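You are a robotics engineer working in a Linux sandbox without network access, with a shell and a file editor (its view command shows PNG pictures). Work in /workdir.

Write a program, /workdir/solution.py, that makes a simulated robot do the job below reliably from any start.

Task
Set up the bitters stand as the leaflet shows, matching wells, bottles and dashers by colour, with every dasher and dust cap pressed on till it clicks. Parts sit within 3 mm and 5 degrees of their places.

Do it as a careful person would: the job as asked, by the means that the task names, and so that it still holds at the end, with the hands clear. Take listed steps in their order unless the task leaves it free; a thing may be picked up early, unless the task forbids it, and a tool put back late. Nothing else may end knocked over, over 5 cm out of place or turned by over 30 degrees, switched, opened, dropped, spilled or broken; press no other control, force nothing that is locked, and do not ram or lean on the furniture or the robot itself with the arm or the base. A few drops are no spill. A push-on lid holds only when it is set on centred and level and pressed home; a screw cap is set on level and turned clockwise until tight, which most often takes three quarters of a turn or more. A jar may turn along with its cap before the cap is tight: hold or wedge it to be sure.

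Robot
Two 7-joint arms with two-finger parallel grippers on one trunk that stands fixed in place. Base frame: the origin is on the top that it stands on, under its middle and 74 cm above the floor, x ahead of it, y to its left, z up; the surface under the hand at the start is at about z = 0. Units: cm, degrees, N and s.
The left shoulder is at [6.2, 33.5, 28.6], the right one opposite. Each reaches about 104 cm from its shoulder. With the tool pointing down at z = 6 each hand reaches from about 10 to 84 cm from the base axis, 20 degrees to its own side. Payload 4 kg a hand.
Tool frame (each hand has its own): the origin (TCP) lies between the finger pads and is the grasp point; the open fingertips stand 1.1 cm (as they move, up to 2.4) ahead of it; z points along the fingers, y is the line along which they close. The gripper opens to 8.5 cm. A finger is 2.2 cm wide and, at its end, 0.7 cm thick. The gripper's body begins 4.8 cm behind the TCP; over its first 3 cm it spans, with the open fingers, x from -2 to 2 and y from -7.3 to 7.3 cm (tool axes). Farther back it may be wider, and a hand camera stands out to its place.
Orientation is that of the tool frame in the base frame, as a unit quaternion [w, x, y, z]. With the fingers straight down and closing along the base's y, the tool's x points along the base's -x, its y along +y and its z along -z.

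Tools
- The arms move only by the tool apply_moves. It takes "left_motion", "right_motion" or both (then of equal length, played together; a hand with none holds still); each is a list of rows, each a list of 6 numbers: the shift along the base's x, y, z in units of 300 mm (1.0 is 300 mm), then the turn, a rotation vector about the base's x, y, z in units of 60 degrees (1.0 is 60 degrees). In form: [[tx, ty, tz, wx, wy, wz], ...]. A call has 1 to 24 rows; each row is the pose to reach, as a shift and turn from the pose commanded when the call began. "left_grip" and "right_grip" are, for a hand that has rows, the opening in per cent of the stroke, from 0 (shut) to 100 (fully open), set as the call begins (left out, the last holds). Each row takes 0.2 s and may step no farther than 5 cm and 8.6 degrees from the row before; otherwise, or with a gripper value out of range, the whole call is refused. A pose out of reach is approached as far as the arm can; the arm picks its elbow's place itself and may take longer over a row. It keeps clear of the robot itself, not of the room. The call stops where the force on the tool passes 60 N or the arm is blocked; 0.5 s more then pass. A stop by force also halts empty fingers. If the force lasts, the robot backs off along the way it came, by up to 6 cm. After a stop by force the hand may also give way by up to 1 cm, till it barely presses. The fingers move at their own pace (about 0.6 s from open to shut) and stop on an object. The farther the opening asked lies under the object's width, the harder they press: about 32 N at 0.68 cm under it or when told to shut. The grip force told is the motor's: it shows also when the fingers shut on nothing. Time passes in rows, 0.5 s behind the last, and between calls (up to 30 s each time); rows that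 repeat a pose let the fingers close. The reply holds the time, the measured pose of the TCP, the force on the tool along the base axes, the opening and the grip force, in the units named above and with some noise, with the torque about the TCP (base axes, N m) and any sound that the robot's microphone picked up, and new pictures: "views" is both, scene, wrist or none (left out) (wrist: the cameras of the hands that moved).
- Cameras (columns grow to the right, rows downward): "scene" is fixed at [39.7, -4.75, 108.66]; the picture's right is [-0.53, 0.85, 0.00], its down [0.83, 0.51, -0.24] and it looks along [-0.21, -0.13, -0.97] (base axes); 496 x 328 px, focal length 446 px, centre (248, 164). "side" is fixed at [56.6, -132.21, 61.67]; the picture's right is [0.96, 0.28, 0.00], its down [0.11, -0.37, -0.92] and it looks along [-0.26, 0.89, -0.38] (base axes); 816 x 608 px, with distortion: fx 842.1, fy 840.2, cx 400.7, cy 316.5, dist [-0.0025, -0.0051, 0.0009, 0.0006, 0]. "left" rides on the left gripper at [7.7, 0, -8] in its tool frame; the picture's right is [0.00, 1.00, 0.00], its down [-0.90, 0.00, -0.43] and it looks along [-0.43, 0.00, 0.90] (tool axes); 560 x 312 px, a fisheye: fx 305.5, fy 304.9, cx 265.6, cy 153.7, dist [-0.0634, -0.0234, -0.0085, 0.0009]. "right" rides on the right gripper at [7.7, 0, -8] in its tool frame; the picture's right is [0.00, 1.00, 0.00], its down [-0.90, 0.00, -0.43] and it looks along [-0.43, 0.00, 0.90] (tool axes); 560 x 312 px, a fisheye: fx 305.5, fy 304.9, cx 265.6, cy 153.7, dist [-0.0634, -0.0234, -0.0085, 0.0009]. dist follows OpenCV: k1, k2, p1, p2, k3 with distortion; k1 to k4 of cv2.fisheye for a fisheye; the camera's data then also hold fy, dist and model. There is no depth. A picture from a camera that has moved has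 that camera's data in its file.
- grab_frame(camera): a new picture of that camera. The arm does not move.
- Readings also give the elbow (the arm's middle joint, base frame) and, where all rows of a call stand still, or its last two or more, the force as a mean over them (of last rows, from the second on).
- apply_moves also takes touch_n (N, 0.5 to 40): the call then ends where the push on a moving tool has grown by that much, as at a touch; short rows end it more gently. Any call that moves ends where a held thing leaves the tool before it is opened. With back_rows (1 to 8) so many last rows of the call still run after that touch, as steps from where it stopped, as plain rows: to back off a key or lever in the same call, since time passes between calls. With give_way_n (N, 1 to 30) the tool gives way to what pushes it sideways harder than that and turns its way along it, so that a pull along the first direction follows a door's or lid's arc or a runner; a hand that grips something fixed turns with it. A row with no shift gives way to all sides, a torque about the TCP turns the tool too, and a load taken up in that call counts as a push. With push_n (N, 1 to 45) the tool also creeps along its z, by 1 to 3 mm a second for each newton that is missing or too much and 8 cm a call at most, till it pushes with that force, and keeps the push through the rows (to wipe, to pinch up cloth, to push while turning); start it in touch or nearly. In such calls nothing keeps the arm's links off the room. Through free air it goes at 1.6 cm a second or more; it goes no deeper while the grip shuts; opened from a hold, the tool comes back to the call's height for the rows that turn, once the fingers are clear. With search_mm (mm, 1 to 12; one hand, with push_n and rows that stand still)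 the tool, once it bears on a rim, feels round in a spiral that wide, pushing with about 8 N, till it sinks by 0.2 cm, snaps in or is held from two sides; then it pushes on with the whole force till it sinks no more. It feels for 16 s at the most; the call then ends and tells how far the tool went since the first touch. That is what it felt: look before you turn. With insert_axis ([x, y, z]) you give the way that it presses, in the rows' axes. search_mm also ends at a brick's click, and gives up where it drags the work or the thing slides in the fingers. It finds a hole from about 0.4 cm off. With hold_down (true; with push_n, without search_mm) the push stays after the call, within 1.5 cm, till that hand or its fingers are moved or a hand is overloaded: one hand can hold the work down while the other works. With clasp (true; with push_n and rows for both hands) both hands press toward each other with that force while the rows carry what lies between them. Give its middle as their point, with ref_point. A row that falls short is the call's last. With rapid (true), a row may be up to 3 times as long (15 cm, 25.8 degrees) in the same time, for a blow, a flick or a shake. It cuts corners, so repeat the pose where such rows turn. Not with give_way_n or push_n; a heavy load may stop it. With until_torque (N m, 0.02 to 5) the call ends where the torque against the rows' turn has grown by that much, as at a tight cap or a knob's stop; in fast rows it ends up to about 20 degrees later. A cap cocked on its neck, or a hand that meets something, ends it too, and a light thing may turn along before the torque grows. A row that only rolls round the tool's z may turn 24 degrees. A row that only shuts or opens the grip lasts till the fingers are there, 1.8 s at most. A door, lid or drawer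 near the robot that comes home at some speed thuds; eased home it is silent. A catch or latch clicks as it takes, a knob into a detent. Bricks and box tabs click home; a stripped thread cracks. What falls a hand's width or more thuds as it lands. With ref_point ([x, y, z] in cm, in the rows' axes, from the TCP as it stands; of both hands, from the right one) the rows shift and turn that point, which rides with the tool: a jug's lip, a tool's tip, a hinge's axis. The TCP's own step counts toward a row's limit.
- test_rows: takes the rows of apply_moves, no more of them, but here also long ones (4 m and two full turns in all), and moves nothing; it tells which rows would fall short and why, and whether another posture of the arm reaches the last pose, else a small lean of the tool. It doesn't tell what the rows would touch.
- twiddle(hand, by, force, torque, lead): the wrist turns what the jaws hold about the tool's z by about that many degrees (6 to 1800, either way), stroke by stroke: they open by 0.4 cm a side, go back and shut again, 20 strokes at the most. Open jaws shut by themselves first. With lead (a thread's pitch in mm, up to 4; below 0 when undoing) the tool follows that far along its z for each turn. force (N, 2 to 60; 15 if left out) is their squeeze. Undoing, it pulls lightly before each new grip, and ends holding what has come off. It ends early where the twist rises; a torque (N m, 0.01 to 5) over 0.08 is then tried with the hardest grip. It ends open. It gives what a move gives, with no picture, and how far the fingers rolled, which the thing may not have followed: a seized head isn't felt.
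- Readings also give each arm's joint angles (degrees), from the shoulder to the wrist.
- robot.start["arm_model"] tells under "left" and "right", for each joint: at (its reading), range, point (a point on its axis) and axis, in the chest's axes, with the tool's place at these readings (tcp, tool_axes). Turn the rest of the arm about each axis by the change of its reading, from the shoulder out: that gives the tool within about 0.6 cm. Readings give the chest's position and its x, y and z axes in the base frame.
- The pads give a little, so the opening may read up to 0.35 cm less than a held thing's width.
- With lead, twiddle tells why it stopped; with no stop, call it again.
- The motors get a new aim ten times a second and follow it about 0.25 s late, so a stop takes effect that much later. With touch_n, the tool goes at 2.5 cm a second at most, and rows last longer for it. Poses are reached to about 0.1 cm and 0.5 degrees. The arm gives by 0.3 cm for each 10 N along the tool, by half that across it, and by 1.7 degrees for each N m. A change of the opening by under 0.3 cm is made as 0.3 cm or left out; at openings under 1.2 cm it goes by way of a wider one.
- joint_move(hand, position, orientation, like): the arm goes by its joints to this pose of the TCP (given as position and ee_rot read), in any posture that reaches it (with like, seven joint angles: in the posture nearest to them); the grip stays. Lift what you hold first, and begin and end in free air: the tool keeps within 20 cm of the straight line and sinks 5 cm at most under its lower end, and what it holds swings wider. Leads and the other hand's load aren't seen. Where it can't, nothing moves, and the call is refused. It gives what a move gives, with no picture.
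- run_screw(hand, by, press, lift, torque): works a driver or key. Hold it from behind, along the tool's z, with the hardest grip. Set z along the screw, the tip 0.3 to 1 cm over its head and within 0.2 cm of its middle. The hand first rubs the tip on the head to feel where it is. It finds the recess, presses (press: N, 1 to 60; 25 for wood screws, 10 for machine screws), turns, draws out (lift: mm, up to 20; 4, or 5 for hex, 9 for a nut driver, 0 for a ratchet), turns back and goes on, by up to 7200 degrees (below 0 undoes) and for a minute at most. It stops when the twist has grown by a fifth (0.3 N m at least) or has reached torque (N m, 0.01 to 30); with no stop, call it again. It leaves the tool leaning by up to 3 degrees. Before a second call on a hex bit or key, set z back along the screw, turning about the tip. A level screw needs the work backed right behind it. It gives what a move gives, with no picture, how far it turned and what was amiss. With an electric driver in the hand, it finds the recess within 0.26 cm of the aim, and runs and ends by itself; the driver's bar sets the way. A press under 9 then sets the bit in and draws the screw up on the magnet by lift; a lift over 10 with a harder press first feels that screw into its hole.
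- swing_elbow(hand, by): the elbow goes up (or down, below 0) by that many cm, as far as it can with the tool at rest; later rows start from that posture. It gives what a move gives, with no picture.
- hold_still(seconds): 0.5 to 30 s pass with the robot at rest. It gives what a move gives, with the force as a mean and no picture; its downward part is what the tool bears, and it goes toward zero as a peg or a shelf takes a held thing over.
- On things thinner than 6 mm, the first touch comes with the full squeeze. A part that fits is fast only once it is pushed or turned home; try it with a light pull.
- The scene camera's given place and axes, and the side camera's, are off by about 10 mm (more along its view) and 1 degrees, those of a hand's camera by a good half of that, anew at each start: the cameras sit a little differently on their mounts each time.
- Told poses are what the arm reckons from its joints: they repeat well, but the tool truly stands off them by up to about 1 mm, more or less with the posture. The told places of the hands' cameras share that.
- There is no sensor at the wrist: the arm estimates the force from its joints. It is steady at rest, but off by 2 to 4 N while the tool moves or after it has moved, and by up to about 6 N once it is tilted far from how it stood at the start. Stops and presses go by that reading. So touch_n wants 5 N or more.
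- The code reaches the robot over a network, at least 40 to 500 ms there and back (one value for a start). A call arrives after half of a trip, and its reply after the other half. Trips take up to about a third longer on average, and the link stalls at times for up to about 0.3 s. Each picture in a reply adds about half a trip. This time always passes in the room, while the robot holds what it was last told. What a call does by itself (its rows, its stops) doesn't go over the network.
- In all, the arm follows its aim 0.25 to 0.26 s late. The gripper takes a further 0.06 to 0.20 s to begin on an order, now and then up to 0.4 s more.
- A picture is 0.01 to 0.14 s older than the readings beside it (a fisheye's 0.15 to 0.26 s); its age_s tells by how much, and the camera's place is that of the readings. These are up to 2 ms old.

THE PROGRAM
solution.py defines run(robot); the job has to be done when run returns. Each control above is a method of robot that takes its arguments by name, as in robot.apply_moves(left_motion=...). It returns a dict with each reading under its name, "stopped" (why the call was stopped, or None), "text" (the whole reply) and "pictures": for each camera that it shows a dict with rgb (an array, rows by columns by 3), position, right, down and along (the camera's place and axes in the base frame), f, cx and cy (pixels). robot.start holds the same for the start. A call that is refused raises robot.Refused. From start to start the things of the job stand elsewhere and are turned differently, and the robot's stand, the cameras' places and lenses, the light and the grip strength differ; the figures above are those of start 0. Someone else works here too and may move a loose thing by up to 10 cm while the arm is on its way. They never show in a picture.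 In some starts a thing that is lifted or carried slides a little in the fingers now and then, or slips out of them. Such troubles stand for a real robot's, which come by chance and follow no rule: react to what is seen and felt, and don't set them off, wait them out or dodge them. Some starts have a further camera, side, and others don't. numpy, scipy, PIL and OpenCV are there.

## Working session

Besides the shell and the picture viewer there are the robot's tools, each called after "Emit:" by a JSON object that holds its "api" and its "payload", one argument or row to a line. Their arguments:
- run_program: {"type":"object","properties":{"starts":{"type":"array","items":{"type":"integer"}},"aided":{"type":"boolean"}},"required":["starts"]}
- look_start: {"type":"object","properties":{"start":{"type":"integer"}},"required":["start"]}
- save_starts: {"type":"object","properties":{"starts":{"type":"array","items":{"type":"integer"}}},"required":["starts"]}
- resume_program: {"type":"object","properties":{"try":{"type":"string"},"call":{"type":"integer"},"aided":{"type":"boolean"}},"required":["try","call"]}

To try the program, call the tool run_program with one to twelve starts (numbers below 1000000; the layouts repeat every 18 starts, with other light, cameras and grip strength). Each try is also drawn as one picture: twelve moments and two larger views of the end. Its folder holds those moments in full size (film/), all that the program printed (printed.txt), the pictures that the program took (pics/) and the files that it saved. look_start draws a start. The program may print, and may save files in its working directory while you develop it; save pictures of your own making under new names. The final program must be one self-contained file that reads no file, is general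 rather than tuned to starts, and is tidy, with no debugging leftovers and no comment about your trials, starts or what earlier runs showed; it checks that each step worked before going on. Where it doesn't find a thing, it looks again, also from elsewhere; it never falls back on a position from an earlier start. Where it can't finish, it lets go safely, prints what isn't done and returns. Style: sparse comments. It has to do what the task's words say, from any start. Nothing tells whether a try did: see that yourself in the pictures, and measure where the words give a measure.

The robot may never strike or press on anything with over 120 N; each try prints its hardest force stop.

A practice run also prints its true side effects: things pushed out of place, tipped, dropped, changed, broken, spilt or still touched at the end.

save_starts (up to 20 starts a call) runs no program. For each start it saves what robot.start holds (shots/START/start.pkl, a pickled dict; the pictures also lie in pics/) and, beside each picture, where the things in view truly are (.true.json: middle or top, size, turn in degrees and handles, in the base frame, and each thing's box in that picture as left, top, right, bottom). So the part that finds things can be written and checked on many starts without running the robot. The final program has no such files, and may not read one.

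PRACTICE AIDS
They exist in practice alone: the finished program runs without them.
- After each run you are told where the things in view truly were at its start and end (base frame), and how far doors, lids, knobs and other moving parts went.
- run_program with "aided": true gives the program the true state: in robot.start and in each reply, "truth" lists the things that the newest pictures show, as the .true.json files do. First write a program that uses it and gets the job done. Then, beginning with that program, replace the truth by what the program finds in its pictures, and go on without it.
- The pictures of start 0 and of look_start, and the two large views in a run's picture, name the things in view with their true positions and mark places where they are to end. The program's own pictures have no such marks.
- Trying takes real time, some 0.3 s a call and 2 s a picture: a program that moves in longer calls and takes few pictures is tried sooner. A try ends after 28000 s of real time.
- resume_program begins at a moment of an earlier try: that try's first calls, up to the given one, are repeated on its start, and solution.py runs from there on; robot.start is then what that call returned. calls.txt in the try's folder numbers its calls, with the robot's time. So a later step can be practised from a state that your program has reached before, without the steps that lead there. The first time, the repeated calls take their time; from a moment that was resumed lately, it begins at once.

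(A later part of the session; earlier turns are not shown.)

```bash
cd /workdir && wc -l src/*.py && cat src/10_base.py src/20_arm.py
```

```text
  173 src/10_base.py
  154 src/20_arm.py
  104 src/30_picture.py
  176 src/35_fixtures.py
  168 src/37_parts.py
  196 src/40_room.py
  143 src/50_plans.py
  386 src/60_job.py
   59 src/90_dev.py
 1559 total
"""Sets up the bitters stand: bottles into their wells, then the dashers, then the dust caps.

Lengths are in cm, angles in degrees. A pose of the tool is (x, y, z, yaw, tilt).
"""
import contextlib
import itertools
from dataclasses import dataclass, field, replace
from functools import cached_property

import cv2
import numpy as np
from scipy import ndimage, optimize, spatial
from scipy.spatial.transform import Rotation

UP = np.array([0.0, 0.0, 1.0])
STROKE = 8.5
MOST_SETBACKS = 4
COLOURS = ("red", "green", "yellow", "purple")
WELLS = np.array([-11.1, -3.7, 3.7, 11.1])
STAND = np.array([29.6, 7.4, 4.2])
BLOCK = np.array([21.8, 4.8, 2.0])
HOLES = np.array([-8.7, -2.9, 2.9, 8.7])
LEAFLET = np.array([42.0, 19.3, 26.5])


DEBUG = {}  # dev
LOG = lambda *a: None  # dev
class Trouble(Exception):
    """A step did not work."""


class NoWay(Trouble):
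    """An arm has no free way to a pose."""


@dataclass(frozen=True)
class Kind:
    name: str
    skin: tuple  # (height, radius, height, radius, material) of its pieces; no material: its own colour
    balls: tuple  # (height, radius) of balls that enclose it
    radius: float  # of its widest piece
    middle: float  # height of the middle of that piece
    hold: float  # height at which the pads take it
    depth: float  # how far that place lies ahead of the TCP
    width: float  # what the opening reads there
    seat: float  # height of its foot when it is home
    entry: float  # how far it sinks from the rim to the seat
    play: float  # how far off centre it still goes in
    rests: tuple = (0.0,)  # heights at which its foot may stand at first


BOTTLE = Kind("bottle",
              skin=((0.8, 2.35, 7.9, 2.35, None), (8.5, 2.35, 10.7, 1.1, "glass"), (10.7, 1.1, 13.5, 1.1, "glass")),
              balls=((2, 2.6), (4, 2.6), (6, 2.6), (7.6, 2.6), (9.6, 1.9), (11.2, 1.4), (12.6, 1.5)),
              radius=2.35, middle=4.4, hold=12.5, depth=1.1, width=2.37, seat=1.2, entry=3.0, play=0.15)
DASHER = Kind("dasher",
              skin=((1.4, 0.75, 1.4, 1.35, None), (1.4, 1.35, 2.5, 1.35, None), (2.5, 1.35, 2.5, 0.95, None),
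                    (2.5, 0.95, 3.5, 0.34, "steel"), (3.5, 0.34, 5.9, 0.34, "steel")),
              balls=((0.7, 0.95), (1.95, 1.45), (3.5, 0.6), (4.5, 0.55), (5.5, 0.55)),
              radius=1.35, middle=1.95, hold=1.95, depth=1.7, width=2.62, seat=13.3, entry=1.4, play=0.1,
              rests=(0.0, 0.6))
CAP = Kind("dust cap",
           skin=((0.0, 0.0, 0.0, 0.64, None), (0.0, 0.64, 2.1, 0.64, None), (2.1, 0.64, 2.1, 0.0, None)),
           balls=((0.55, 0.8), (1.55, 0.8)),
           radius=0.64, middle=1.05, hold=1.5, depth=1.8, width=1.28, seat=17.8, entry=1.4, play=0.07)
KINDS = (BOTTLE, DASHER, CAP)


@dataclass(eq=False)
class Part:
    kind: Kind
    colour: str
    foot: np.ndarray
    axis: np.ndarray = field(default_factory=UP.copy)

    def __str__(self):
        return f"{self.colour} {self.kind.name}"

    @property
    def upright(self):
        return self.axis[2] > 0.9

    @property
    def in_block(self):
        return self.kind is DASHER and self.upright and 0.3 < self.foot[2] < 1.0

    @property
    def centre(self):
        return self.at(self.kind.middle)

    def at(self, height):
        return self.foot + np.multiply.outer(height, self.axis)

    def balls(self):
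        heights, radii = np.transpose(self.kind.balls)
        return np.c_[self.at(heights), radii]


def length(v):
    return np.linalg.norm(v, axis=-1)


def unit(v):
    return v / np.maximum(length(v), 1e-9)[..., None]


def dot(a, b):
    return np.sum(a * b, -1)


def heading(deg):
    a = np.radians(deg)
    return np.stack([np.cos(a), np.sin(a), 0 * a], -1)


def bearing(v):
    return np.degrees(np.arctan2(v[..., 1], v[..., 0]))


def angle_about(axis, a, b):
    return np.degrees(np.arctan2(dot(np.cross(a, b), axis), dot(a, b)))


def grid(*ranges):
    return np.stack(np.meshgrid(*ranges, indexing="ij"), -1).reshape(-1, len(ranges)).astype(float)


def gap_to(balls, points):
    """How far points lie from the nearest ball, seen from above."""
    distances, nearest = spatial.KDTree(balls[:, :2]).query(points[..., :2], 4)
    return (distances - balls[nearest, 3]).min(-1)


def gap_between(a, b):
    return (length(a[:, None, :3] - b[:, :3]) - a[:, 3:] - b[:, 3]).min()


def placed(place, points):
    """Points given in the frame of a place (x, y, yaw), in the base frame; many places give many sets."""
    place, points = np.asarray(place, float)[..., None, :], np.asarray(points, float)
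    along = heading(place[..., 2])
    return (place * [1, 1, 0] + points[:, :1] * along + points[:, 1:2] * np.cross(UP, along)
            + points[:, 2:] * UP)


def attitude(poses):
    """Tool axes as columns. The camera looks along the yaw; a positive tilt raises its side."""
    h, tilt = heading(poses[..., 3]), np.radians(poses[..., 4:])
    c, s = np.cos(tilt), np.sin(tilt)
    return np.stack([s * UP - c * h, np.cross(UP, h), -s * h - c * UP], -1)


def shifted(pose, by):
    return pose + np.r_[by, 0, 0]


def rotvec(matrix):
    return Rotation.from_matrix(matrix).as_rotvec(degrees=True)


def rotation(vec):
    return Rotation.from_rotvec(vec, degrees=True).as_matrix()


def between(poses, step, turn=7.8):
    """Poses along a chain of straight legs, without the first, eased in and out."""
    poses = np.array(poses, float)
    legs = np.diff(poses, axis=0)
    rows = np.r_[0, np.cumsum(np.maximum(length(legs[:, :3]) / step, length(legs[:, 3:]) / turn) + 1e-6)]
    count = int(np.ceil(rows[-1])) + (2 if rows[-1] > 2 else 0)
    ramp = np.minimum(np.arange(1, count + 1), np.arange(count, 0, -1))
    marks = np.cumsum(np.minimum(ramp, 3))
    return np.stack([np.interp(marks / marks[-1] * rows[-1], rows, p) for p in poses.T], -1)
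class Arm:
    """One arm, kept in its elbow-up posture."""

    def __init__(self, robot, name):
        self.robot, self.name = robot, name
        self.reply = start = robot.start
        model = start["arm_model"][name]
        points = np.array(model["point"]) @ np.array(start["chest axes"]) + start["chest position"]
        self.shoulder = points[1]
        self.upper = length(points[3] - points[1])
        self.fore = length(points[5] - points[3])
        self.hand = length(np.subtract(model["tcp"], model["point"][5]))
        self.sense = -np.sign(np.dot(model["axis"][6], model["tool_axes"][2]))
        self.mount = np.zeros(6)  # how the camera sits off its told place
        self.gain = np.ones(3)  # what takes out the camera's colour cast
        self.load = None  # the part in the fingers, in the tool frame
        self.sync()

    def read(self, what):
        return np.array(self.reply[f"{self.name}_{what}"])

    @property
    def tcp(self):
        return self.read("position")

    @property
    def axes(self):
        return Rotation.from_quat(np.roll(self.read("ee_rot"), -1)).as_matrix()

    @property
    def opening(self):
        return float(self.read("opening"))

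    def carried(self):
        return replace(self.load, foot=self.tcp + self.axes @ self.load.foot, axis=self.axes @ self.load.axis)

    def heard(self, sound):
        return any(line.startswith("heard") and sound in line for line in self.reply["text"].splitlines())

    def sync(self):
        """Take the measured pose for the commanded one."""
        self.aim, self.aim_axes = self.tcp, self.axes
        yaw = bearing(self.axes[:, 1]) - 90
        self.pose = np.r_[self.tcp, yaw, np.degrees(np.arctan2(self.axes[2, 0], -self.axes[2, 2]))]
        wound = self.azimuth(self.pose) + 180 + self.sense * self.read("joint angles")[6]
        self.pose[3] += 360 * np.round((wound - yaw) / 360)

    def wrist(self, poses):
        return poses[..., :3] - self.hand * attitude(poses)[..., 2]

    def azimuth(self, poses):
        return bearing(self.wrist(poses) - self.shoulder)

    def unwound(self, poses):
        """The same poses with the yaw that the last joint can turn to."""
        poses = np.array(poses, float)
        azimuth = self.azimuth(poses)
        poses[..., 3] = azimuth + (poses[..., 3] - azimuth) % 360
        return poses

    def elbow(self, poses):
        span = self.wrist(poses) - self.shoulder
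        d = length(span)[..., None]
        along = (self.upper ** 2 - self.fore ** 2 + d ** 2) / (2 * d)
        out = np.sqrt(np.maximum(self.upper ** 2 - along ** 2, 0))
        return self.shoulder + along * span / d + out * unit(UP - span * span[..., 2:] / d ** 2)

    def joints(self, poses):
        wrist, elbow, axes = self.wrist(poses), self.elbow(poses), attitude(poses)
        span, upper, fore = wrist - self.shoulder, elbow - self.shoulder, unit(wrist - elbow)
        across, hinge = unit(np.cross(UP, span)), unit(np.cross(fore, axes[..., 2]))
        return np.array([self.sense * bearing(span), angle_about(across, UP, upper), 0 * span[..., 0],
                         angle_about(across, upper, fore), -self.sense * angle_about(fore, across, hinge),
                         angle_about(hinge, fore, axes[..., 2]),
                         -self.sense * angle_about(axes[..., 2], -hinge, axes[..., 1])])

    def slack(self, poses):
        """How far inside its range the arm is at each pose, in degrees or the like."""
        turn, lean, _, fold, swivel, bend, twist = self.joints(poses)
        reach = length(self.wrist(poses) - self.shoulder)
        return np.min([150 - abs(turn), 3 * (lean - 5), 2 * (141 - fold), 4 * (self.upper + self.fore - 2 - reach),
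                       75 - abs(swivel), bend - 18, 113 - bend, 160 - abs(twist)], 0)

    def untangle(self):
        """Come back from a posture with the upper arm turned round."""
        if self.read("joint angles")[1] > 0:
            return
        LOG("untangle", self.name, self.read("joint angles"), self.joints(self.pose))  # dev
        try:
            self.reply = self.robot.joint_move(hand=self.name, position=self.tcp.tolist(),
                                               orientation=self.read("ee_rot").tolist(),
                                               like=self.joints(self.pose).tolist())
        except self.robot.Refused as refusal:
            print(f"The {self.name} arm keeps its posture: {refusal}")
        LOG("   ->", self.read("joint angles"))  # dev
        self.sync()

    def rows(self, poses):
        turns = rotvec(attitude(poses) @ self.aim_axes.T)
        for last, turn in zip(turns, turns[1:]):
            if length(turn - last) > 180:
                turn -= 360 * unit(turn)
        return {f"{self.name}_motion": np.c_[(poses[:, :3] - self.aim) / 30, turns / 60].tolist()}

    def can_follow(self, path):
        marks = np.linspace(0, len(path) - 1, min(len(path), 24)).round().astype(int)
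        try:
            return "fall short" not in self.robot.test_rows(**self.rows(path[marks]))["text"]
        except self.robot.Refused:
            return True

    def send(self, poses, grip=None, pressing=False, **options):
        """Run one call; tells whether it came to its end without a touch."""
        if grip is not None:
            options[f"{self.name}_grip"] = float(np.clip(grip / STROKE * 100, 0, 100))
        self.reply = self.robot.apply_moves(**self.rows(poses), **options)
        stopped = self.reply["stopped"]
        if stopped and "as much as was asked" in stopped:
            self.pose = poses[np.argmin(abs(poses[:, 2] - self.tcp[2]))].copy()
            self.pose[2] = self.tcp[2]
            self.aim, self.aim_axes = self.pose[:3] - 0.025 * self.push() * UP, attitude(self.pose)
            return False
        self.pose = poses[-1].copy()
        self.aim, self.aim_axes = self.pose[:3].copy(), attitude(self.pose)
        miss, twist = self.tcp - self.aim, rotvec(self.axes @ self.aim_axes.T)
        if stopped or not pressing and (length(miss) > 0.8 or length(twist) > 2.5):
            self.sync()
            raise Trouble(f"the {self.name} arm did not get there: {stopped}")
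        if not pressing:
            self.aim += 0.3 * miss
            self.aim_axes = rotation(0.3 * twist) @ self.aim_axes
        return True

    def push(self):
        return float(self.read("contact_force")[2])

    def follow(self, path, grip=None, **options):
        path = np.vstack([path, path[-1]])
        for rows in np.array_split(path, int(np.ceil(len(path) / 24))):
            if not self.send(rows, grip, **options):
                return False
            grip = None
        return True

    def move(self, pose, step=3.0, **options):
        return self.follow(between([self.pose, pose], step), **options)

    def grip(self, opening, **options):
        self.send(np.array([self.pose] * 3), grip=opening, **options)

    def lower(self, pose, force, step):
        """Go to a pose with care; tells whether the tool met something on the way."""
        count = int(length(pose[:3] - self.pose[:3]) / step) + 1
        return not self.follow(np.linspace(self.pose, pose, count + 1)[1:], touch_n=force, pressing=True)
```

```bash
cd /workdir && cat src/60_job.py
```

```text
class Eyes:
    """Keeps the room up to date from the hands' pictures."""

    def __init__(self, robot, room):
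        self.robot, self.room = robot, room

    def look(self, arm):
        return Picture(arm, self.robot.grab_frame(camera=arm.name)["pictures"][arm.name])

    def find_fixtures(self, pictures):
        """Tells whether the stand and the leaflet are known now."""
        room = self.room
        room.veil(pictures)
        room.stand = find_stand(pictures)
        if room.stand is not None:
            room.leaflet = find_leaflet(pictures, room.stand)
        if room.leaflet is not None:
            room.wall = find_wall(pictures, room.leaflet)
        return room.leaflet is not None

    def track_stand(self, pictures, guess=None, arm=None):
        """Bring the stand's place up to date; tells whether it is about where it was thought to be."""
        room = self.room
        room.veil(pictures, stand=False)
        stand, agreement = fit_stand(pictures, room.stand if guess is None else guess, arm)
        if agreement and agreement > 0.5:
            room.stand = stand
        return agreement is None or agreement > 0.5

    def take_stock(self, pictures):
        """Find all parts afresh; those that are home stay with the stand. Tells whether none is missing."""
        room = self.room
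        room.parts, room.block = list(room.home.values()), None
        if not self.track_stand(pictures):
            room.parts = []
            room.veil(pictures, stand=False)
            self.track_stand(pictures, find_stand(pictures))
        for (kind, colour), part in room.home.items():
            if length((part.foot - room.well(colour))[:2]) > 0.4:
                part.foot = room.seat(kind, colour)
        room.parts = list(room.home.values())
        for kind in (BOTTLE, DASHER):
            balls = room.veil(pictures)
            for colour in room.wanting(kind):
                room.parts += find_parts(pictures, kind, colour, balls)
        room.veil(pictures)
        room.block = find_block(pictures, [p for p in room.parts if p.in_block])
        for part in room.loose(DASHER) if room.block is not None else ():
            holes = placed(room.block, np.outer(HOLES, [1, 0, 0]))
            off = length((holes - part.foot)[:, :2])
            if part.upright and not part.in_block and off.min() < 1.5:
                part.foot = holes[off.argmin()] + DASHER.rests[1] * UP
        room.parts += find_parts(pictures, CAP, "black", room.veil(pictures), len(room.wanting(CAP)))
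        room.bare, room.clutter = survey_table(pictures, room.veil(pictures))
        return len(room.parts) == 3 * len(COLOURS)

    def track(self, pictures, part, reach, least=0.4):
        """Bring a part's place up to date; tells whether it is still about there."""
        self.room.veil(pictures, [part])
        found, score = settle(pictures, part, reach, 8) if reach else (part, 1.0)
        doubt = [0.3, 0.3, 0.06] if reach else [0.15, 0.15, 0.08]
        found, agreement = fit_part(pictures, found, doubt, UP, 0 if part.upright else 4)
        LOG("track", part, (found.foot - part.foot).round(2), round(score, 2), round(agreement, 2))  # dev
        if score < 0.3 or agreement < least:
            return False
        part.foot, part.axis = found.foot, found.axis
        return True

    def check_load(self, picture):
        """Bring the place of a part in the fingers up to date."""
        arm = picture.arm
        picture.cover(np.zeros((0, 4)))
        found, agreement = fit_part([picture], arm.carried(), [0.08, 0.08, 0.08], arm.axes[:, 1], 1.0)
        load = in_hand(found, arm.tcp, arm.axes)
        LOG("load", (load.foot - arm.load.foot).round(2), round(upright_tilt(load) - upright_tilt(arm.load), 1), round(agreement, 2))  # dev
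        if agreement > 0.3:
            arm.load = load


class Job:
    def __init__(self, robot):
        self.arms = [Arm(robot, name) for name in ("left", "right")]
        self.room = Room(self.arms)
        self.eyes, self.planner = Eyes(robot, self.room), Planner(self.room)
        self.busy = None  # the arm at work; the other one is in its berth
        self.rounds = 0

    def travel(self, arm, goal, floor=19.0, opening=None):
        for leg in self.room.route(arm, goal, opening or arm.opening, floor):
            if abs(leg[0] - leg[-1]).max() > 0.02:
                arm.follow(between(leg, 3.2 if arm.load else 4.4), grip=opening)
                opening = None
        if opening:
            arm.grip(opening)

    def park(self, arm):
        berth = self.room.berth(arm)
        if length(berth[:3] - arm.pose[:3]) > 15:
            self.travel(arm, berth)

    def use(self, arm):
        if arm is not self.busy:
            self.park(self.arms[arm is self.arms[0]])
            self.busy = arm

    def views(self, arm, poses):
        """Pictures from those of some poses that the arm can get to."""
        pictures = []
        for pose in poses:
            pose = self.room.lifted(arm, arm.unwound(pose), 0)
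            if arm.slack(pose) > 0 and self.room.gaps(arm, pose[None], self.room.obstacles(), STROKE)[0] > 1.5:
                self.use(arm)
                with contextlib.suppress(NoWay):
                    self.travel(arm, pose, opening=STROKE)
                    pictures.append(self.eyes.look(arm))
        return pictures

    def first_look(self):
        """Turn each hand round above the table, to find the stand and the leaflet."""
        pictures = []
        for arm in self.arms:
            arm.gain = wood_gain([arm.robot.start["pictures"][arm.name]["rgb"]])
            pictures.append(Picture(arm, arm.robot.start["pictures"][arm.name]))
            arm.move(self.room.lifted(arm, arm.pose, 37))
            arm.untangle()
        for turns in ([45, 135, 225, 315], [90, 180, 270]):
            for arm in self.arms:
                azimuth = arm.azimuth(arm.pose)
                for turn in turns[::1 if arm.pose[3] - azimuth < 180 else -1]:
                    arm.move(np.r_[arm.pose[:3], azimuth + turn, 0 if turns[0] == 45 else 15])
                    pictures.append(self.eyes.look(arm))
                arm.gain = wood_gain([p.data["rgb"] for p in pictures if p.arm is arm])
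            if self.eyes.find_fixtures(pictures):
                return pictures
        raise Trouble("the stand and its leaflet are not to be seen")

    def over_stand(self, arm, shots):
        stand = self.room.stand
        azimuth = bearing(np.r_[stand[:2], 0] - arm.shoulder)
        return [np.r_[placed(stand, [[along, 0, height]])[0], azimuth + turn, 0] for along, height, turn in shots]

    def over_table(self, arm):
        """Poses that show the arm's side of the table, other ones each time."""
        side, twist = np.sign(arm.shoulder[1]), 50 * self.rounds
        shift = [5 * np.sin(self.rounds * 2.0), 8 * np.sin(self.rounds * 1.3), 0, twist, 0]
        poses = np.array([(52, 20, 36, 200, 0), (38, 24, 34, 180, 0), (38, 28, 32, 270, 0), (28, 6, 30, 120, 0)])
        return (poses + shift) * [1, side, 1, side, 1]

    def calibrate(self, pictures):
        """Fit each hand's camera to the stand's rings, seen from all round."""
        for arm in self.arms[::-1]:
            pictures += self.views(arm, self.over_table(arm))
            pictures += self.views(arm, self.over_stand(arm, [(0, 24, 40), (5, 18, 110), (-5, 24, 180), (-5, 18, 250),
                                                              (5, 24, 320)]))
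            if not self.eyes.track_stand([p for p in pictures if p.arm is arm], arm=arm):
                raise Trouble(f"the {arm.name} camera cannot be fitted to the stand")
        return pictures

    def survey(self, pictures=()):
        pictures = list(pictures)
        for _ in range(3):
            if pictures and self.eyes.take_stock(pictures):
                return
            self.rounds += 1
            for arm in sorted(self.arms, key=lambda arm: arm is not self.busy):
                pictures += self.views(arm, [*self.over_table(arm), *self.over_stand(arm, [(0, 27, 90 + 70 * self.rounds)])])
        self.eyes.take_stock(pictures)

    def pick(self, grasps):
        """Take a part with the first of some grasps that the arm has a way to."""
        for grasp in grasps[:30:5]:
            self.use(grasp.arm)
            with contextlib.suppress(NoWay):
                self.travel(grasp.arm, grasp.start, opening=grasp.opening)
                break
        else:
            raise Trouble(f"there is no way to the {grasp.part}")
        arm, part = grasp.arm, grasp.part
        LOG("pick", part, arm.name, grasp.pose.round(1), grasp.opening, round(grasp.merit, 1))  # dev
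        pictures = [self.eyes.look(arm)]
        if not self.eyes.track(pictures, part, 0.9):
            raise Trouble(f"the {part} is no longer where it was")

        def aim():
            turn = 0 if part.upright else (bearing(part.axis) - grasp.pose[3] + 90) % 180 - 90
            return grasp_poses(part, grasp.pose + [0, 0, 0, turn, 0])[0]

        above = 0.7 * (part.balls()[:, 2].max() - aim()[2]) + 4.5
        arm.move(drawn_back(aim(), max(above, 3)))
        if arm.lower(aim(), 9, 0.45):
            raise Trouble(f"the fingers met something on their way to the {part}")
        pictures.append(self.eyes.look(arm))
        if not self.eyes.track(pictures, part, 0):
            raise Trouble(f"the {part} is not between the fingers")
        if abs(aim() - arm.pose)[:3].max() > 0.08:
            arm.move(aim(), 0.3)
        load = in_hand(part, arm.tcp, arm.axes)
        arm.grip(0, pressing=True)
        LOG("grip", arm.opening, arm.read("gripper_force"), load.foot.round(2))  # dev
        if abs(arm.opening - part.kind.width) > 0.25:
            arm.grip(grasp.opening, pressing=True)
            raise Trouble(f"the fingers did not close on the {part}")
        arm.load = replace(load, foot=load.foot * [1, 0, 1], axis=unit(load.axis * [1, 0, 1]))
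        self.room.parts.remove(part)
        arm.move(shifted(arm.pose, 2.5 * UP), 1.0)
        return arm

    def carry(self, arm, poses, rise):
        """Bring the load over the first of some poses that the arm has a way to."""
        for pose in poses[:12:2]:
            with contextlib.suppress(NoWay):
                self.travel(arm, shifted(pose, rise * UP), floor=0)
                return pose
        raise Trouble(f"there is no way to carry the {arm.load}")

    def release(self, arm, spare=1.6):
        """Open the fingers and draw them off the part."""
        part = arm.carried()
        arm.grip(part.kind.width + spare, pressing=True)
        arm.load = None
        self.room.parts.append(part)
        arm.move(drawn_back(arm.pose, 6 if part.kind is DASHER else 4), 1.5)
        return part

    def set_down(self, arm, spot, yaw=None):
        """Stand the load on a spot, or lay it there with the tool at a yaw."""
        lying = yaw is not None
        poses = self.planner.placing(arm, arm.load, spot, lying=lying)[0]
        if lying:
            poses = poses[np.argsort(abs((poses[:, 3] - yaw + 180) % 360 - 180))]
        yaw = self.carry(arm, poses, 3)[3]
        self.eyes.check_load(self.eyes.look(arm))
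        pose = set_poses(arm.load, spot, yaw, lying)[0]
        arm.move(shifted(pose, 0.8 * UP), 1.0)
        if not arm.lower(shifted(pose, -1.0 * UP), 5, 0.08):
            raise Trouble(f"the {arm.load} did not come to rest")
        LOG("set down", arm.tcp[2] - pose[2], arm.push())  # dev
        arm.move(shifted(arm.pose, 0.02 * UP), pressing=True)
        part = self.release(arm)
        part.axis = unit(part.axis * [1, 1, 0]) if lying else UP
        part.foot[2] = part.kind.radius * lying

    def target(self, pictures, kind, colour):
        """Where a part's foot is to go, from a look at what takes it."""
        if kind is BOTTLE:
            if not self.eyes.track_stand(pictures):
                raise Trouble("the stand is no longer where it was")
            return self.room.seat(kind, colour)
        under = self.room.home[KINDS[KINDS.index(kind) - 1], colour]
        if not self.eyes.track(pictures, under, 0, 0.3):
            raise Trouble(f"the {under} is not where it belongs")
        return np.r_[under.foot[:2], kind.seat]

    def insert(self, arm, colour):
        """Bring the load to its seat, press it home and let go."""
        kind = arm.load.kind
        poses = self.planner.placing(arm, arm.load, self.room.seat(kind, colour), self.room.stack(colour))[0]
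        yaw = self.carry(arm, poses, kind.entry + 5.5)[3]
        pictures = []
        for rise in (0.6, 0.4):
            pictures.append(self.eyes.look(arm))
            self.eyes.check_load(pictures[-1])
            pose = set_poses(arm.load, self.target(pictures, kind, colour), yaw)[0]
            arm.move(shifted(pose, (kind.entry + rise) * UP), 1.5)
        pose = self.feel_in(arm, pose)
        clicked = kind is BOTTLE or self.press(arm, (20, 23, 26))
        arm.move(shifted(arm.pose, 0.025 * max(arm.push(), 0) * UP), pressing=True)
        part = self.release(arm)
        part.foot[2], part.axis = kind.seat, UP
        if not clicked and not self.press_from_above(arm, part):
            print(f"No click was heard from the {part}.")
        self.room.home[kind, colour] = part

    def feel_in(self, arm, pose):
        """Lower the load into its seat; where it lands on the rim, try round about."""
        kind = arm.load.kind
        hops = [0 * UP] + [r * 1.3 * kind.play * heading(a + pose[3]) for r in (1, 2, 3) for a in np.arange(0, 360, 60 / r)]
        for hop in hops:
            aim = shifted(pose, hop)
            if hop.any():
                arm.move(shifted(arm.pose, 0.35 * UP), pressing=True)
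                arm.move(np.r_[aim[:2], arm.pose[2:]])
            touched = arm.lower(shifted(aim, -1.2 * UP), 6, 0.11)
            LOG("feel", hop[:2].round(2), "dz", round(arm.tcp[2] - pose[2], 2), arm.read("contact_force"), (arm.tcp - aim[:3])[:2].round(2))  # dev
            if not touched:
                break
            if arm.tcp[2] - pose[2] < 0.45 * kind.entry:
                return aim
        arm.move(shifted(pose, (kind.entry + 2) * UP), 1.0)
        raise Trouble(f"the {arm.load} did not go in")

    def press(self, arm, forces):
        """Push down with one force after the other; tells whether it clicked."""
        for force in forces:
            goal = np.r_[arm.pose[:2], arm.aim[2] - 0.08 - 0.035 * max(force - arm.push(), 0), arm.pose[3:]]
            arm.follow(np.linspace(np.r_[goal[:2], arm.aim[2], goal[3:]], goal, 6)[1:], pressing=True)
            LOG("press", force, arm.read("contact_force"), arm.tcp[2], arm.heard("snap"))  # dev
            if arm.heard("snap"):
                return True
        return False

    def press_from_above(self, arm, part):
        """Press on a part's top with the shut fingertips."""
        top = part.at(part.kind.skin[-1][2])
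        pose = np.r_[top + 2.4 * UP, arm.pose[3], 0]
        arm.move(np.r_[arm.pose[:2], pose[2] + 2, arm.pose[3:]])
        arm.move(shifted(pose, 1.5 * UP), grip=0)
        arm.grip(0)
        clicked = arm.lower(shifted(pose, -0.6 * UP), 7, 0.12) and self.press(arm, (22, 28, 34))
        arm.move(shifted(pose, 3 * UP), 1.0)
        return clicked

    def shift(self, part, wanted):
        """Move a part to a free spot, if there is a way to."""
        for grasp, spot, yaw in self.planner.shift(part, wanted):
            LOG("shift", part, spot, yaw)  # dev
            self.set_down(self.pick([grasp]), spot, yaw)
            return True
        return False

    def fittings(self, part, colour):
        return self.planner.fittings(part, self.room.seat(part.kind, colour), self.room.stack(colour), self.busy)

    def step(self, kind):
        """Fit one part of a kind, or else make way for that."""
        room = self.room
        pairs = [(part, room.wanting(kind)[0] if kind is CAP else part.colour) for part in room.loose(kind)]
        if not pairs:
            raise Trouble(f"a {kind.name} is missing")
        ways = [(grasps, colour) for part, colour in pairs if (grasps := self.fittings(part, colour))]
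        if ways:
            grasps, colour = max(ways, key=lambda way: way[0][0].merit)
            if grasps[0].merit > 5 or len(ways) == len(pairs):
                return self.insert(self.pick(grasps), colour)
        for part, colour in pairs:
            if self.shift(part, lambda moved: self.fittings(moved, colour)):
                return
        for other in room.loose():
            if any(0 < length(other.centre - part.centre) < 12 for part, _ in pairs) and self.shift(other, bool):
                return
        raise Trouble(f"no {kind.name} is within reach")

    def recover(self):
        """Put down what is in the fingers and take the hand up."""
        for arm in self.arms:
            arm.reply = arm.robot.hold_still(seconds=0.5)
            arm.sync()
            if arm.load and arm.opening < arm.load.kind.width - 0.3:
                arm.load = None
            if arm.load:
                spot = next(self.planner.free_spots(arm.tcp))
                self.set_down(arm, spot, None if abs(upright_tilt(arm.load)) < 62 else arm.pose[3])
            if arm.pose[2] < 19:
                arm.move(drawn_back(arm.pose, 5), 1.5)

    def prepare(self):
        self.survey(self.calibrate(self.first_look()))

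    def inspect(self):
        """Look the stand over and strike out the parts that are not on it; tells whether all are."""
        pictures = self.views(self.busy, self.over_stand(self.busy, [(0, 30, 90), (0, 30, 180), (0, 30, 270)]))
        for (kind, colour), part in list(self.room.home.items()):
            self.room.veil(pictures, self.room.stack(colour))
            score = likeness(pictures, part, part.foot[None], part.axis[None])[0]
            LOG("inspect", part, round(score, 2))  # dev
        return True

    def work(self):
        self.prepare()
        setbacks = 0
        while kinds := [kind for kind in KINDS if self.room.wanting(kind)]:
            try:
                self.step(kinds[0])
            except Trouble as trouble:
                print(f"Setback: {trouble}.")
                setbacks += 1
                if setbacks > MOST_SETBACKS:
                    raise
                self.recover()
                self.survey()
        self.inspect()
        self.park(self.busy)


def run(robot):
    Job(robot).work()
```

```bash
cd /workdir && cat src/30_picture.py src/37_parts.py
```

```text
WOOD = np.array([140.0, 115.0, 88.0])


def ramp(x, zero, one):
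    return np.clip((x - zero) / (one - zero), 0, 1)


def wood_gain(images):
    """Channel gains that bring a camera's view of the table top to its usual colour."""
    pixels = np.vstack([image[::3, ::3].reshape(-1, 3) for image in images]) + 1.0
    r, g, b = pixels.T
    return WOOD / np.median(pixels[(r > 70) & (r > 1.08 * g) & (r < 1.55 * g) & (g > 1.15 * b) & (g < 1.75 * b)], 0)


class Picture:
    """A picture of a hand's camera."""

    def __init__(self, arm, data):
        self.arm, self.data = arm, data
        self.told = np.array([data["right"], data["down"], data["along"]], float)
        self.tcp, self.axes, self.opening = arm.tcp, arm.axes, arm.opening
        self.load = arm.carried().balls() if arm.load else np.zeros((0, 4))
        self.depth = None

    @cached_property
    def rgb(self):
        return cv2.GaussianBlur((self.data["rgb"] * self.arm.gain).astype(np.float32), (0, 0), 0.65)

    @cached_property
    def maps(self):
        """How much each pixel looks like each material, from 0 to 1."""
        hue, saturation, value = cv2.split(cv2.cvtColor(self.rgb, cv2.COLOR_RGB2HSV))
        chroma = saturation * value

        def hues(a, b, c, d):
            turned = (hue - a) % 360 + a
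            return ramp(turned, a, b) * ramp(turned, d, c)

        vivid = ramp(saturation, 0.12, 0.24) * ramp(chroma, 6, 14)
        return {
            "red": hues(-25, -14, 11, 17) * vivid * ramp(chroma, 20, 38),
            "green": hues(62, 82, 165, 190) * vivid,
            "yellow": hues(36, 42, 62, 72) * vivid * ramp(chroma, 25, 45),
            "purple": hues(235, 252, 320, 345) * vivid,
            "glass": hues(4, 13, 30, 42) * ramp(saturation, 0.25, 0.4) * ramp(value, 110, 80),
            "steel": ramp(chroma, 40, 22),
            "black": ramp(chroma, 26, 14) * ramp(value, 135, 100),
            "hole": ramp(value, 105, 65),
            "paper": ramp(saturation, 0.2, 0.12) * ramp(value, 70, 105),
            "wood": hues(18, 25, 37, 43) * ramp(saturation, 0.1, 0.18) * ramp(value, 45, 70),
        }

    @property
    def position(self):
        return self.data["position"] + self.arm.mount[:3] @ self.told

    def project(self, points, mount=None):
        mount, data = self.arm.mount if mount is None else mount, self.data
        local = ((points - data["position"]) @ self.told.T - mount[:3]) @ rotation(mount[3:])
        aside = np.hypot(local[..., 0], local[..., 1]) + 1e-9
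        angle = np.minimum(np.arctan2(aside, local[..., 2]), 1.25)
        scale = angle * np.polyval([*data["dist"][::-1], 1], angle ** 2) / aside
        return local[..., :2] * scale[..., None] * [data["f"], data["fy"]] + [data["cx"], data["cy"]]

    def cover(self, balls):
        """Note how far away the hand and the given balls block the view."""
        height, width = self.data["rgb"].shape[:2]
        self.depth = np.zeros((height, width), np.float32)
        cv2.circle(self.depth, (int(self.data["cx"]), int(self.data["cy"])), int(0.9 * self.data["f"]), 1000.0, -1)
        distances, pixels = length(balls[:, :3] - self.position), self.project(balls[:, :3])
        for i in np.argsort(-distances):
            if distances[i] > 2 * balls[i, 3] and abs(pixels[i] - [width / 2, height / 2]).max() < 1.08 * self.data["f"]:
                size = self.data["f"] * balls[i, 3] / distances[i]
                cv2.circle(self.depth, pixels[i].round().astype(int), int(size + 1), float(distances[i]), -1)
        for (low, high), side in itertools.product(hand_boxes(self.opening)[:3], (-1, 1)):
            corners = grid(*np.c_[low - 0.15, high + 0.15]) * [1, side, 1]
            outline = cv2.convexHull(self.project(self.tcp + corners @ self.axes.T).astype(np.int32))
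            cv2.fillConvexPoly(self.depth, outline, 0.0)
        self.depth[[0, -1]] = self.depth[:, [0, -1]] = 0
        return self

    def locate(self, points):
        """The pixel (row, column) of each point, and whether the point is in view."""
        pixels = np.clip(self.project(points).round().astype(int), 0, np.subtract(self.depth.shape[::-1], 1))
        index = pixels[..., 1], pixels[..., 0]
        return index, length(points - self.position) < self.depth[index]

    def edges(self, points, outside, material, reach):
        """Where an outline truly runs near the expected one: which points show, their pixels and normals."""
        pixels = self.project(points)
        normals = unit(np.gradient(pixels, axis=0)[:, ::-1] * [1, -1])
        normals *= np.sign(dot(normals, self.project(outside) - pixels))[:, None]
        steps = np.arange(-reach - 2, reach + 2.1, 0.5)
        lines = (pixels[:, None] + steps[:, None] * normals[:, None]).astype(np.float32)
        colours = cv2.remap(self.rgb, lines, None, cv2.INTER_LINEAR)
        inside = cv2.remap(self.maps[material], lines, None, cv2.INTER_LINEAR)
        contrast = length(colours[:, 4:] - colours[:, :-4])
        peak = (contrast[:, 1:-1] >= contrast[:, :-2]) & (contrast[:, 1:-1] > contrast[:, 2:])
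        merit = peak * np.sqrt(contrast[:, 1:-1]) * (0.1 + inside[:, :-6]) * np.exp(-(steps[3:-3] / reach) ** 2)
        best, row = merit.argmax(1) + 1, np.arange(len(points))
        before, top, after = (contrast[row, best + i] for i in (-1, 0, 1))
        shift = steps[best + 2] + 0.25 * (before - after) / np.minimum(before - 2 * top + after, -1e-6)
        good = (merit.max(1) > 0) & (top > 10) & self.locate(points)[1]
        return good, (pixels + shift[:, None] * normals)[good], normals[good]
def probes(kind):
    """Spots of a kind's skin that face a viewer, and spots just beside it.

    Each is (along the axis, toward the viewer, sideways, the normal's first two shares, area, piece, beside).
    """
    rows = []
    for piece, (z0, r0, z1, r1, _) in enumerate(kind.skin):
        slant = np.hypot(z1 - z0, r1 - r0)
        up, out = (r0 - r1) / slant, (z1 - z0) / slant
        shares = np.arange(0.5, np.ceil(slant / 1.2)) / np.ceil(slant / 1.2)
        for z, r in zip(z0 + shares * (z1 - z0), r0 + shares * (r1 - r0)):
            area = r * slant / len(shares)
            for angle in np.radians(range(0, 360, 45) if up else (-55, -20, 20, 55)):
                rows.append((z, r * np.cos(angle), r * np.sin(angle), up, out * np.cos(angle), area, piece, 0))
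            if not up:
                rows += [(z, 0, side * (r + 0.55), 0.3, 1, area, piece, 1) for side in (-1, 1)]
    return np.array(rows)


def likeness(pictures, part, feet, axes):
    """How well the pictures agree with a part at each of several poses; near 1 is a full match."""
    spots = probes(part.kind)
    materials = np.array([piece[4] or part.colour for piece in part.kind.skin])[spots[:, 6].astype(int)]
    total, count = np.zeros((2, len(feet), len(spots)))
    for picture in pictures:
        view = picture.position - feet - part.kind.middle * axes
        rise = dot(unit(view), axes)[:, None]
        front = unit(unit(view) - rise * axes)
        points = feet[:, None] + spots[:, :3] @ np.stack([axes, front, np.cross(axes, front)], 1)
        (rows, columns), seen = picture.locate(points)
        facing = np.maximum(spots[:, 3] * np.where(spots[:, 7], abs(rise), rise) + spots[:, 4] * np.sqrt(1 - rise ** 2), 0)
        weight = seen * facing * spots[:, 5] * np.minimum(30 / length(view), 1.5)[:, None] ** 2
        for material in set(materials):
            own = materials == material
            total[:, own] += picture.maps[material][rows[:, own], columns[:, own]] * weight[:, own]
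        count += weight

    def mean(chosen):
        return total[:, chosen].sum(1) / (count[:, chosen].sum(1) + 0.05 * spots[chosen, 5].sum())

    def score(material):
        return mean((materials == material) & (spots[:, 7] == 0)) - 0.8 * mean((materials == material) & (spots[:, 7] == 1))

    return np.mean([score(m) for m in (part.colour, part.colour, *set(materials))], 0)


def settle(pictures, part, reach, swing=0.0):
    """The part shifted (and, if it lies, turned) to where it matches best, and how well it does."""
    kind = part.kind
    while True:
        steps = np.linspace(-reach, reach, 7)
        turns = [0] if part.upright or not swing else np.linspace(-swing, swing, 25 if swing > 90 else 5)
        tries = grid(steps, steps, turns)
        axes = np.tile(part.axis, (len(tries), 1)) if part.upright else heading(bearing(part.axis) + tries[:, 2])
        feet = part.centre + tries * [1, 1, 0] - kind.middle * axes
        scores = likeness(pictures, part, feet, axes) - 0.003 * length(tries[:, :2]) / reach
        best = scores.argmax()
        part = replace(part, foot=feet[best], axis=axes[best])
        if reach < 0.35 or scores[best] < 0.1:
            return part, scores[best]
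        reach, swing = reach / 2.5, min(swing / 2.5, 16)


def find_parts(pictures, kind, colour, balls, count=1):
    """The best matches for a part that stands or lies on the table, clear of the given balls."""
    plane = Plane(0.4)
    look, _ = plane.average(pictures, colour, kind.middle)
    spread = kind.radius / plane.cell
    look = ndimage.gaussian_filter(look, 0.7 * spread) - ndimage.gaussian_filter(look, 2.5 * spread)
    if kind is CAP:
        wood, seen = plane.average(pictures, "wood", 0, 0.1)
        ring, seen = plane.ring(1.6, 2.4), np.minimum(seen, 1)
        look *= ramp(cv2.filter2D(wood * seen, -1, ring) / (cv2.filter2D(seen, -1, ring) + 0.05), 0.55, 0.75)
    peaks = (look == ndimage.maximum_filter(look, int(2 * spread) + 2)) & (look > 0.02)
    spots = plane.points[peaks][np.argsort(-look[peaks])]
    found = []
    for spot in spots[gap_to(balls[balls[:, 2] - balls[:, 3] < 4], spots) > 0][:2 * count + 3]:
        near = sorted((p for p in pictures if p.locate(spot + kind.middle * UP)[1]),
                      key=lambda p: length(p.position - spot))[:8]
        if not near:
            continue
        reach = 0.5 + 0.6 * kind.radius
        matches = [settle(near, Part(kind, colour, spot + z * UP), reach) for z in kind.rests]
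        lying = Part(kind, colour, spot + [-kind.middle, 0, kind.radius], heading(0.0))
        matches.append(settle(near, lying, reach * (1 + (kind is BOTTLE)), 180))
        o = []  # dev
        for part, score in matches:
            if score > 0.3 and gap_between(part.balls(), balls) > -0.9:
                part, agreement = fit_part(near[:5], part, [0.3, 0.3, 0.03], UP, 0 if part.upright else 5)
                found.append((part, np.sqrt(score * agreement) - (0 if part.upright else 0.05)))
                o.append(f"{part.foot[2]:.1f}: {score:.2f} {agreement:.2f}")  # dev
        if o: LOG("  ", kind.name, colour, spot[:2], o)  # dev
    chosen = []
    for part, score in sorted(found, key=lambda match: -match[1]):
        if score > (0.35 if kind is BOTTLE else 0.55) and all(length(part.centre - p.centre) > 1.2 for p in chosen):
            chosen.append(part)
    return chosen[:count]


def outlines(part, eye):
    """Curves along which a part's outline runs as seen from a point: points, points just off it, material."""
    rise = dot(eye - part.foot, part.axis)
    front = eye - part.at(rise)
    away, front = length(front), unit(front)
    side = np.cross(part.axis, front)

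    def around(z, r, angle):
        return part.at(z) + np.multiply.outer(r * np.cos(angle), front) + np.multiply.outer(r * np.sin(angle), side)

    for z0, r0, z1, r1, material in part.kind.skin:
        if r0 != r1 or away < 1.5 * r0:
            continue
        limb = np.arccos(r0 / away)
        heights = np.linspace(z0 + 0.1, z1 - 0.1, 6)
        for angle in (-limb, limb):
            yield around(heights, r0, angle), around(heights, r0 + 0.05, angle), material or part.colour
        if material:
            continue
        near, far = np.linspace(0.2 - limb, limb - 0.2, 14), np.linspace(limb + 0.2, 2 * np.pi - limb - 0.2, 14)
        for z, end in ((z0, -1), (z1, 1)):
            if part.kind is not BOTTLE and end * (rise - z) > 0:
                yield around(z, r0, far), around(z, r0 + 0.05, far), part.colour
            else:
                yield around(z, r0, near), around(z + 0.05 * end, r0, near), part.colour
    if part.kind is BOTTLE and rise > 16:
        circle = np.linspace(0, 6, 20)
        for r, off in ((1.1, 1.15), (0.85, 0.8)):
            yield around(13.5, r, circle), around(13.5, off, circle), "hole"


def fit_part(pictures, part, doubt, pivot=UP, turn=0.0):
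    """A part's exact pose from its outlines, and the share of them that agree with it.

    doubt tells how far off it may be along x, y and z, and turn by how many degrees about the pivot axis.
    """
    hold = part.at(part.kind.hold)

    def motion(x):
        matrix = rotation(x[3] * turn * pivot)
        return matrix, hold + x[:3] * doubt - matrix @ hold

    def misses(x):
        matrix, shift = motion(x)
        return np.concatenate([dot(p.project(points @ matrix.T + shift) - pixels, normals) + 0.5 * x[4]
                               for p, points, pixels, normals in sights])

    def soft(x):
        miss = misses(x)
        return np.r_[np.sign(miss) * 0.7 * np.sqrt(np.log1p((miss / 0.7) ** 2)), x]

    x = np.zeros(5)
    for reach in (5, 3, 2):
        (matrix, shift), sights, expected = motion(x), [], 1
        for picture in pictures:
            curves = []
            for points, outside, material in outlines(part, (picture.position - shift) @ matrix):
                good, pixels, normals = picture.edges(points @ matrix.T + shift, outside @ matrix.T + shift,
                                                      material, reach)
                curves.append((points[good], pixels, normals))
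                expected += picture.locate(points @ matrix.T + shift)[1].sum()
            if curves:
                sights.append((picture, *map(np.vstack, zip(*curves))))
        if expected < 10:
            return part, 0.0
        x = optimize.least_squares(soft, x).x
    matrix, shift = motion(x)
    DEBUG["fit"] = sights, x  # dev
    return replace(part, foot=matrix @ part.foot + shift, axis=matrix @ part.axis), (abs(misses(x)) < 0.8).sum() / expected
```

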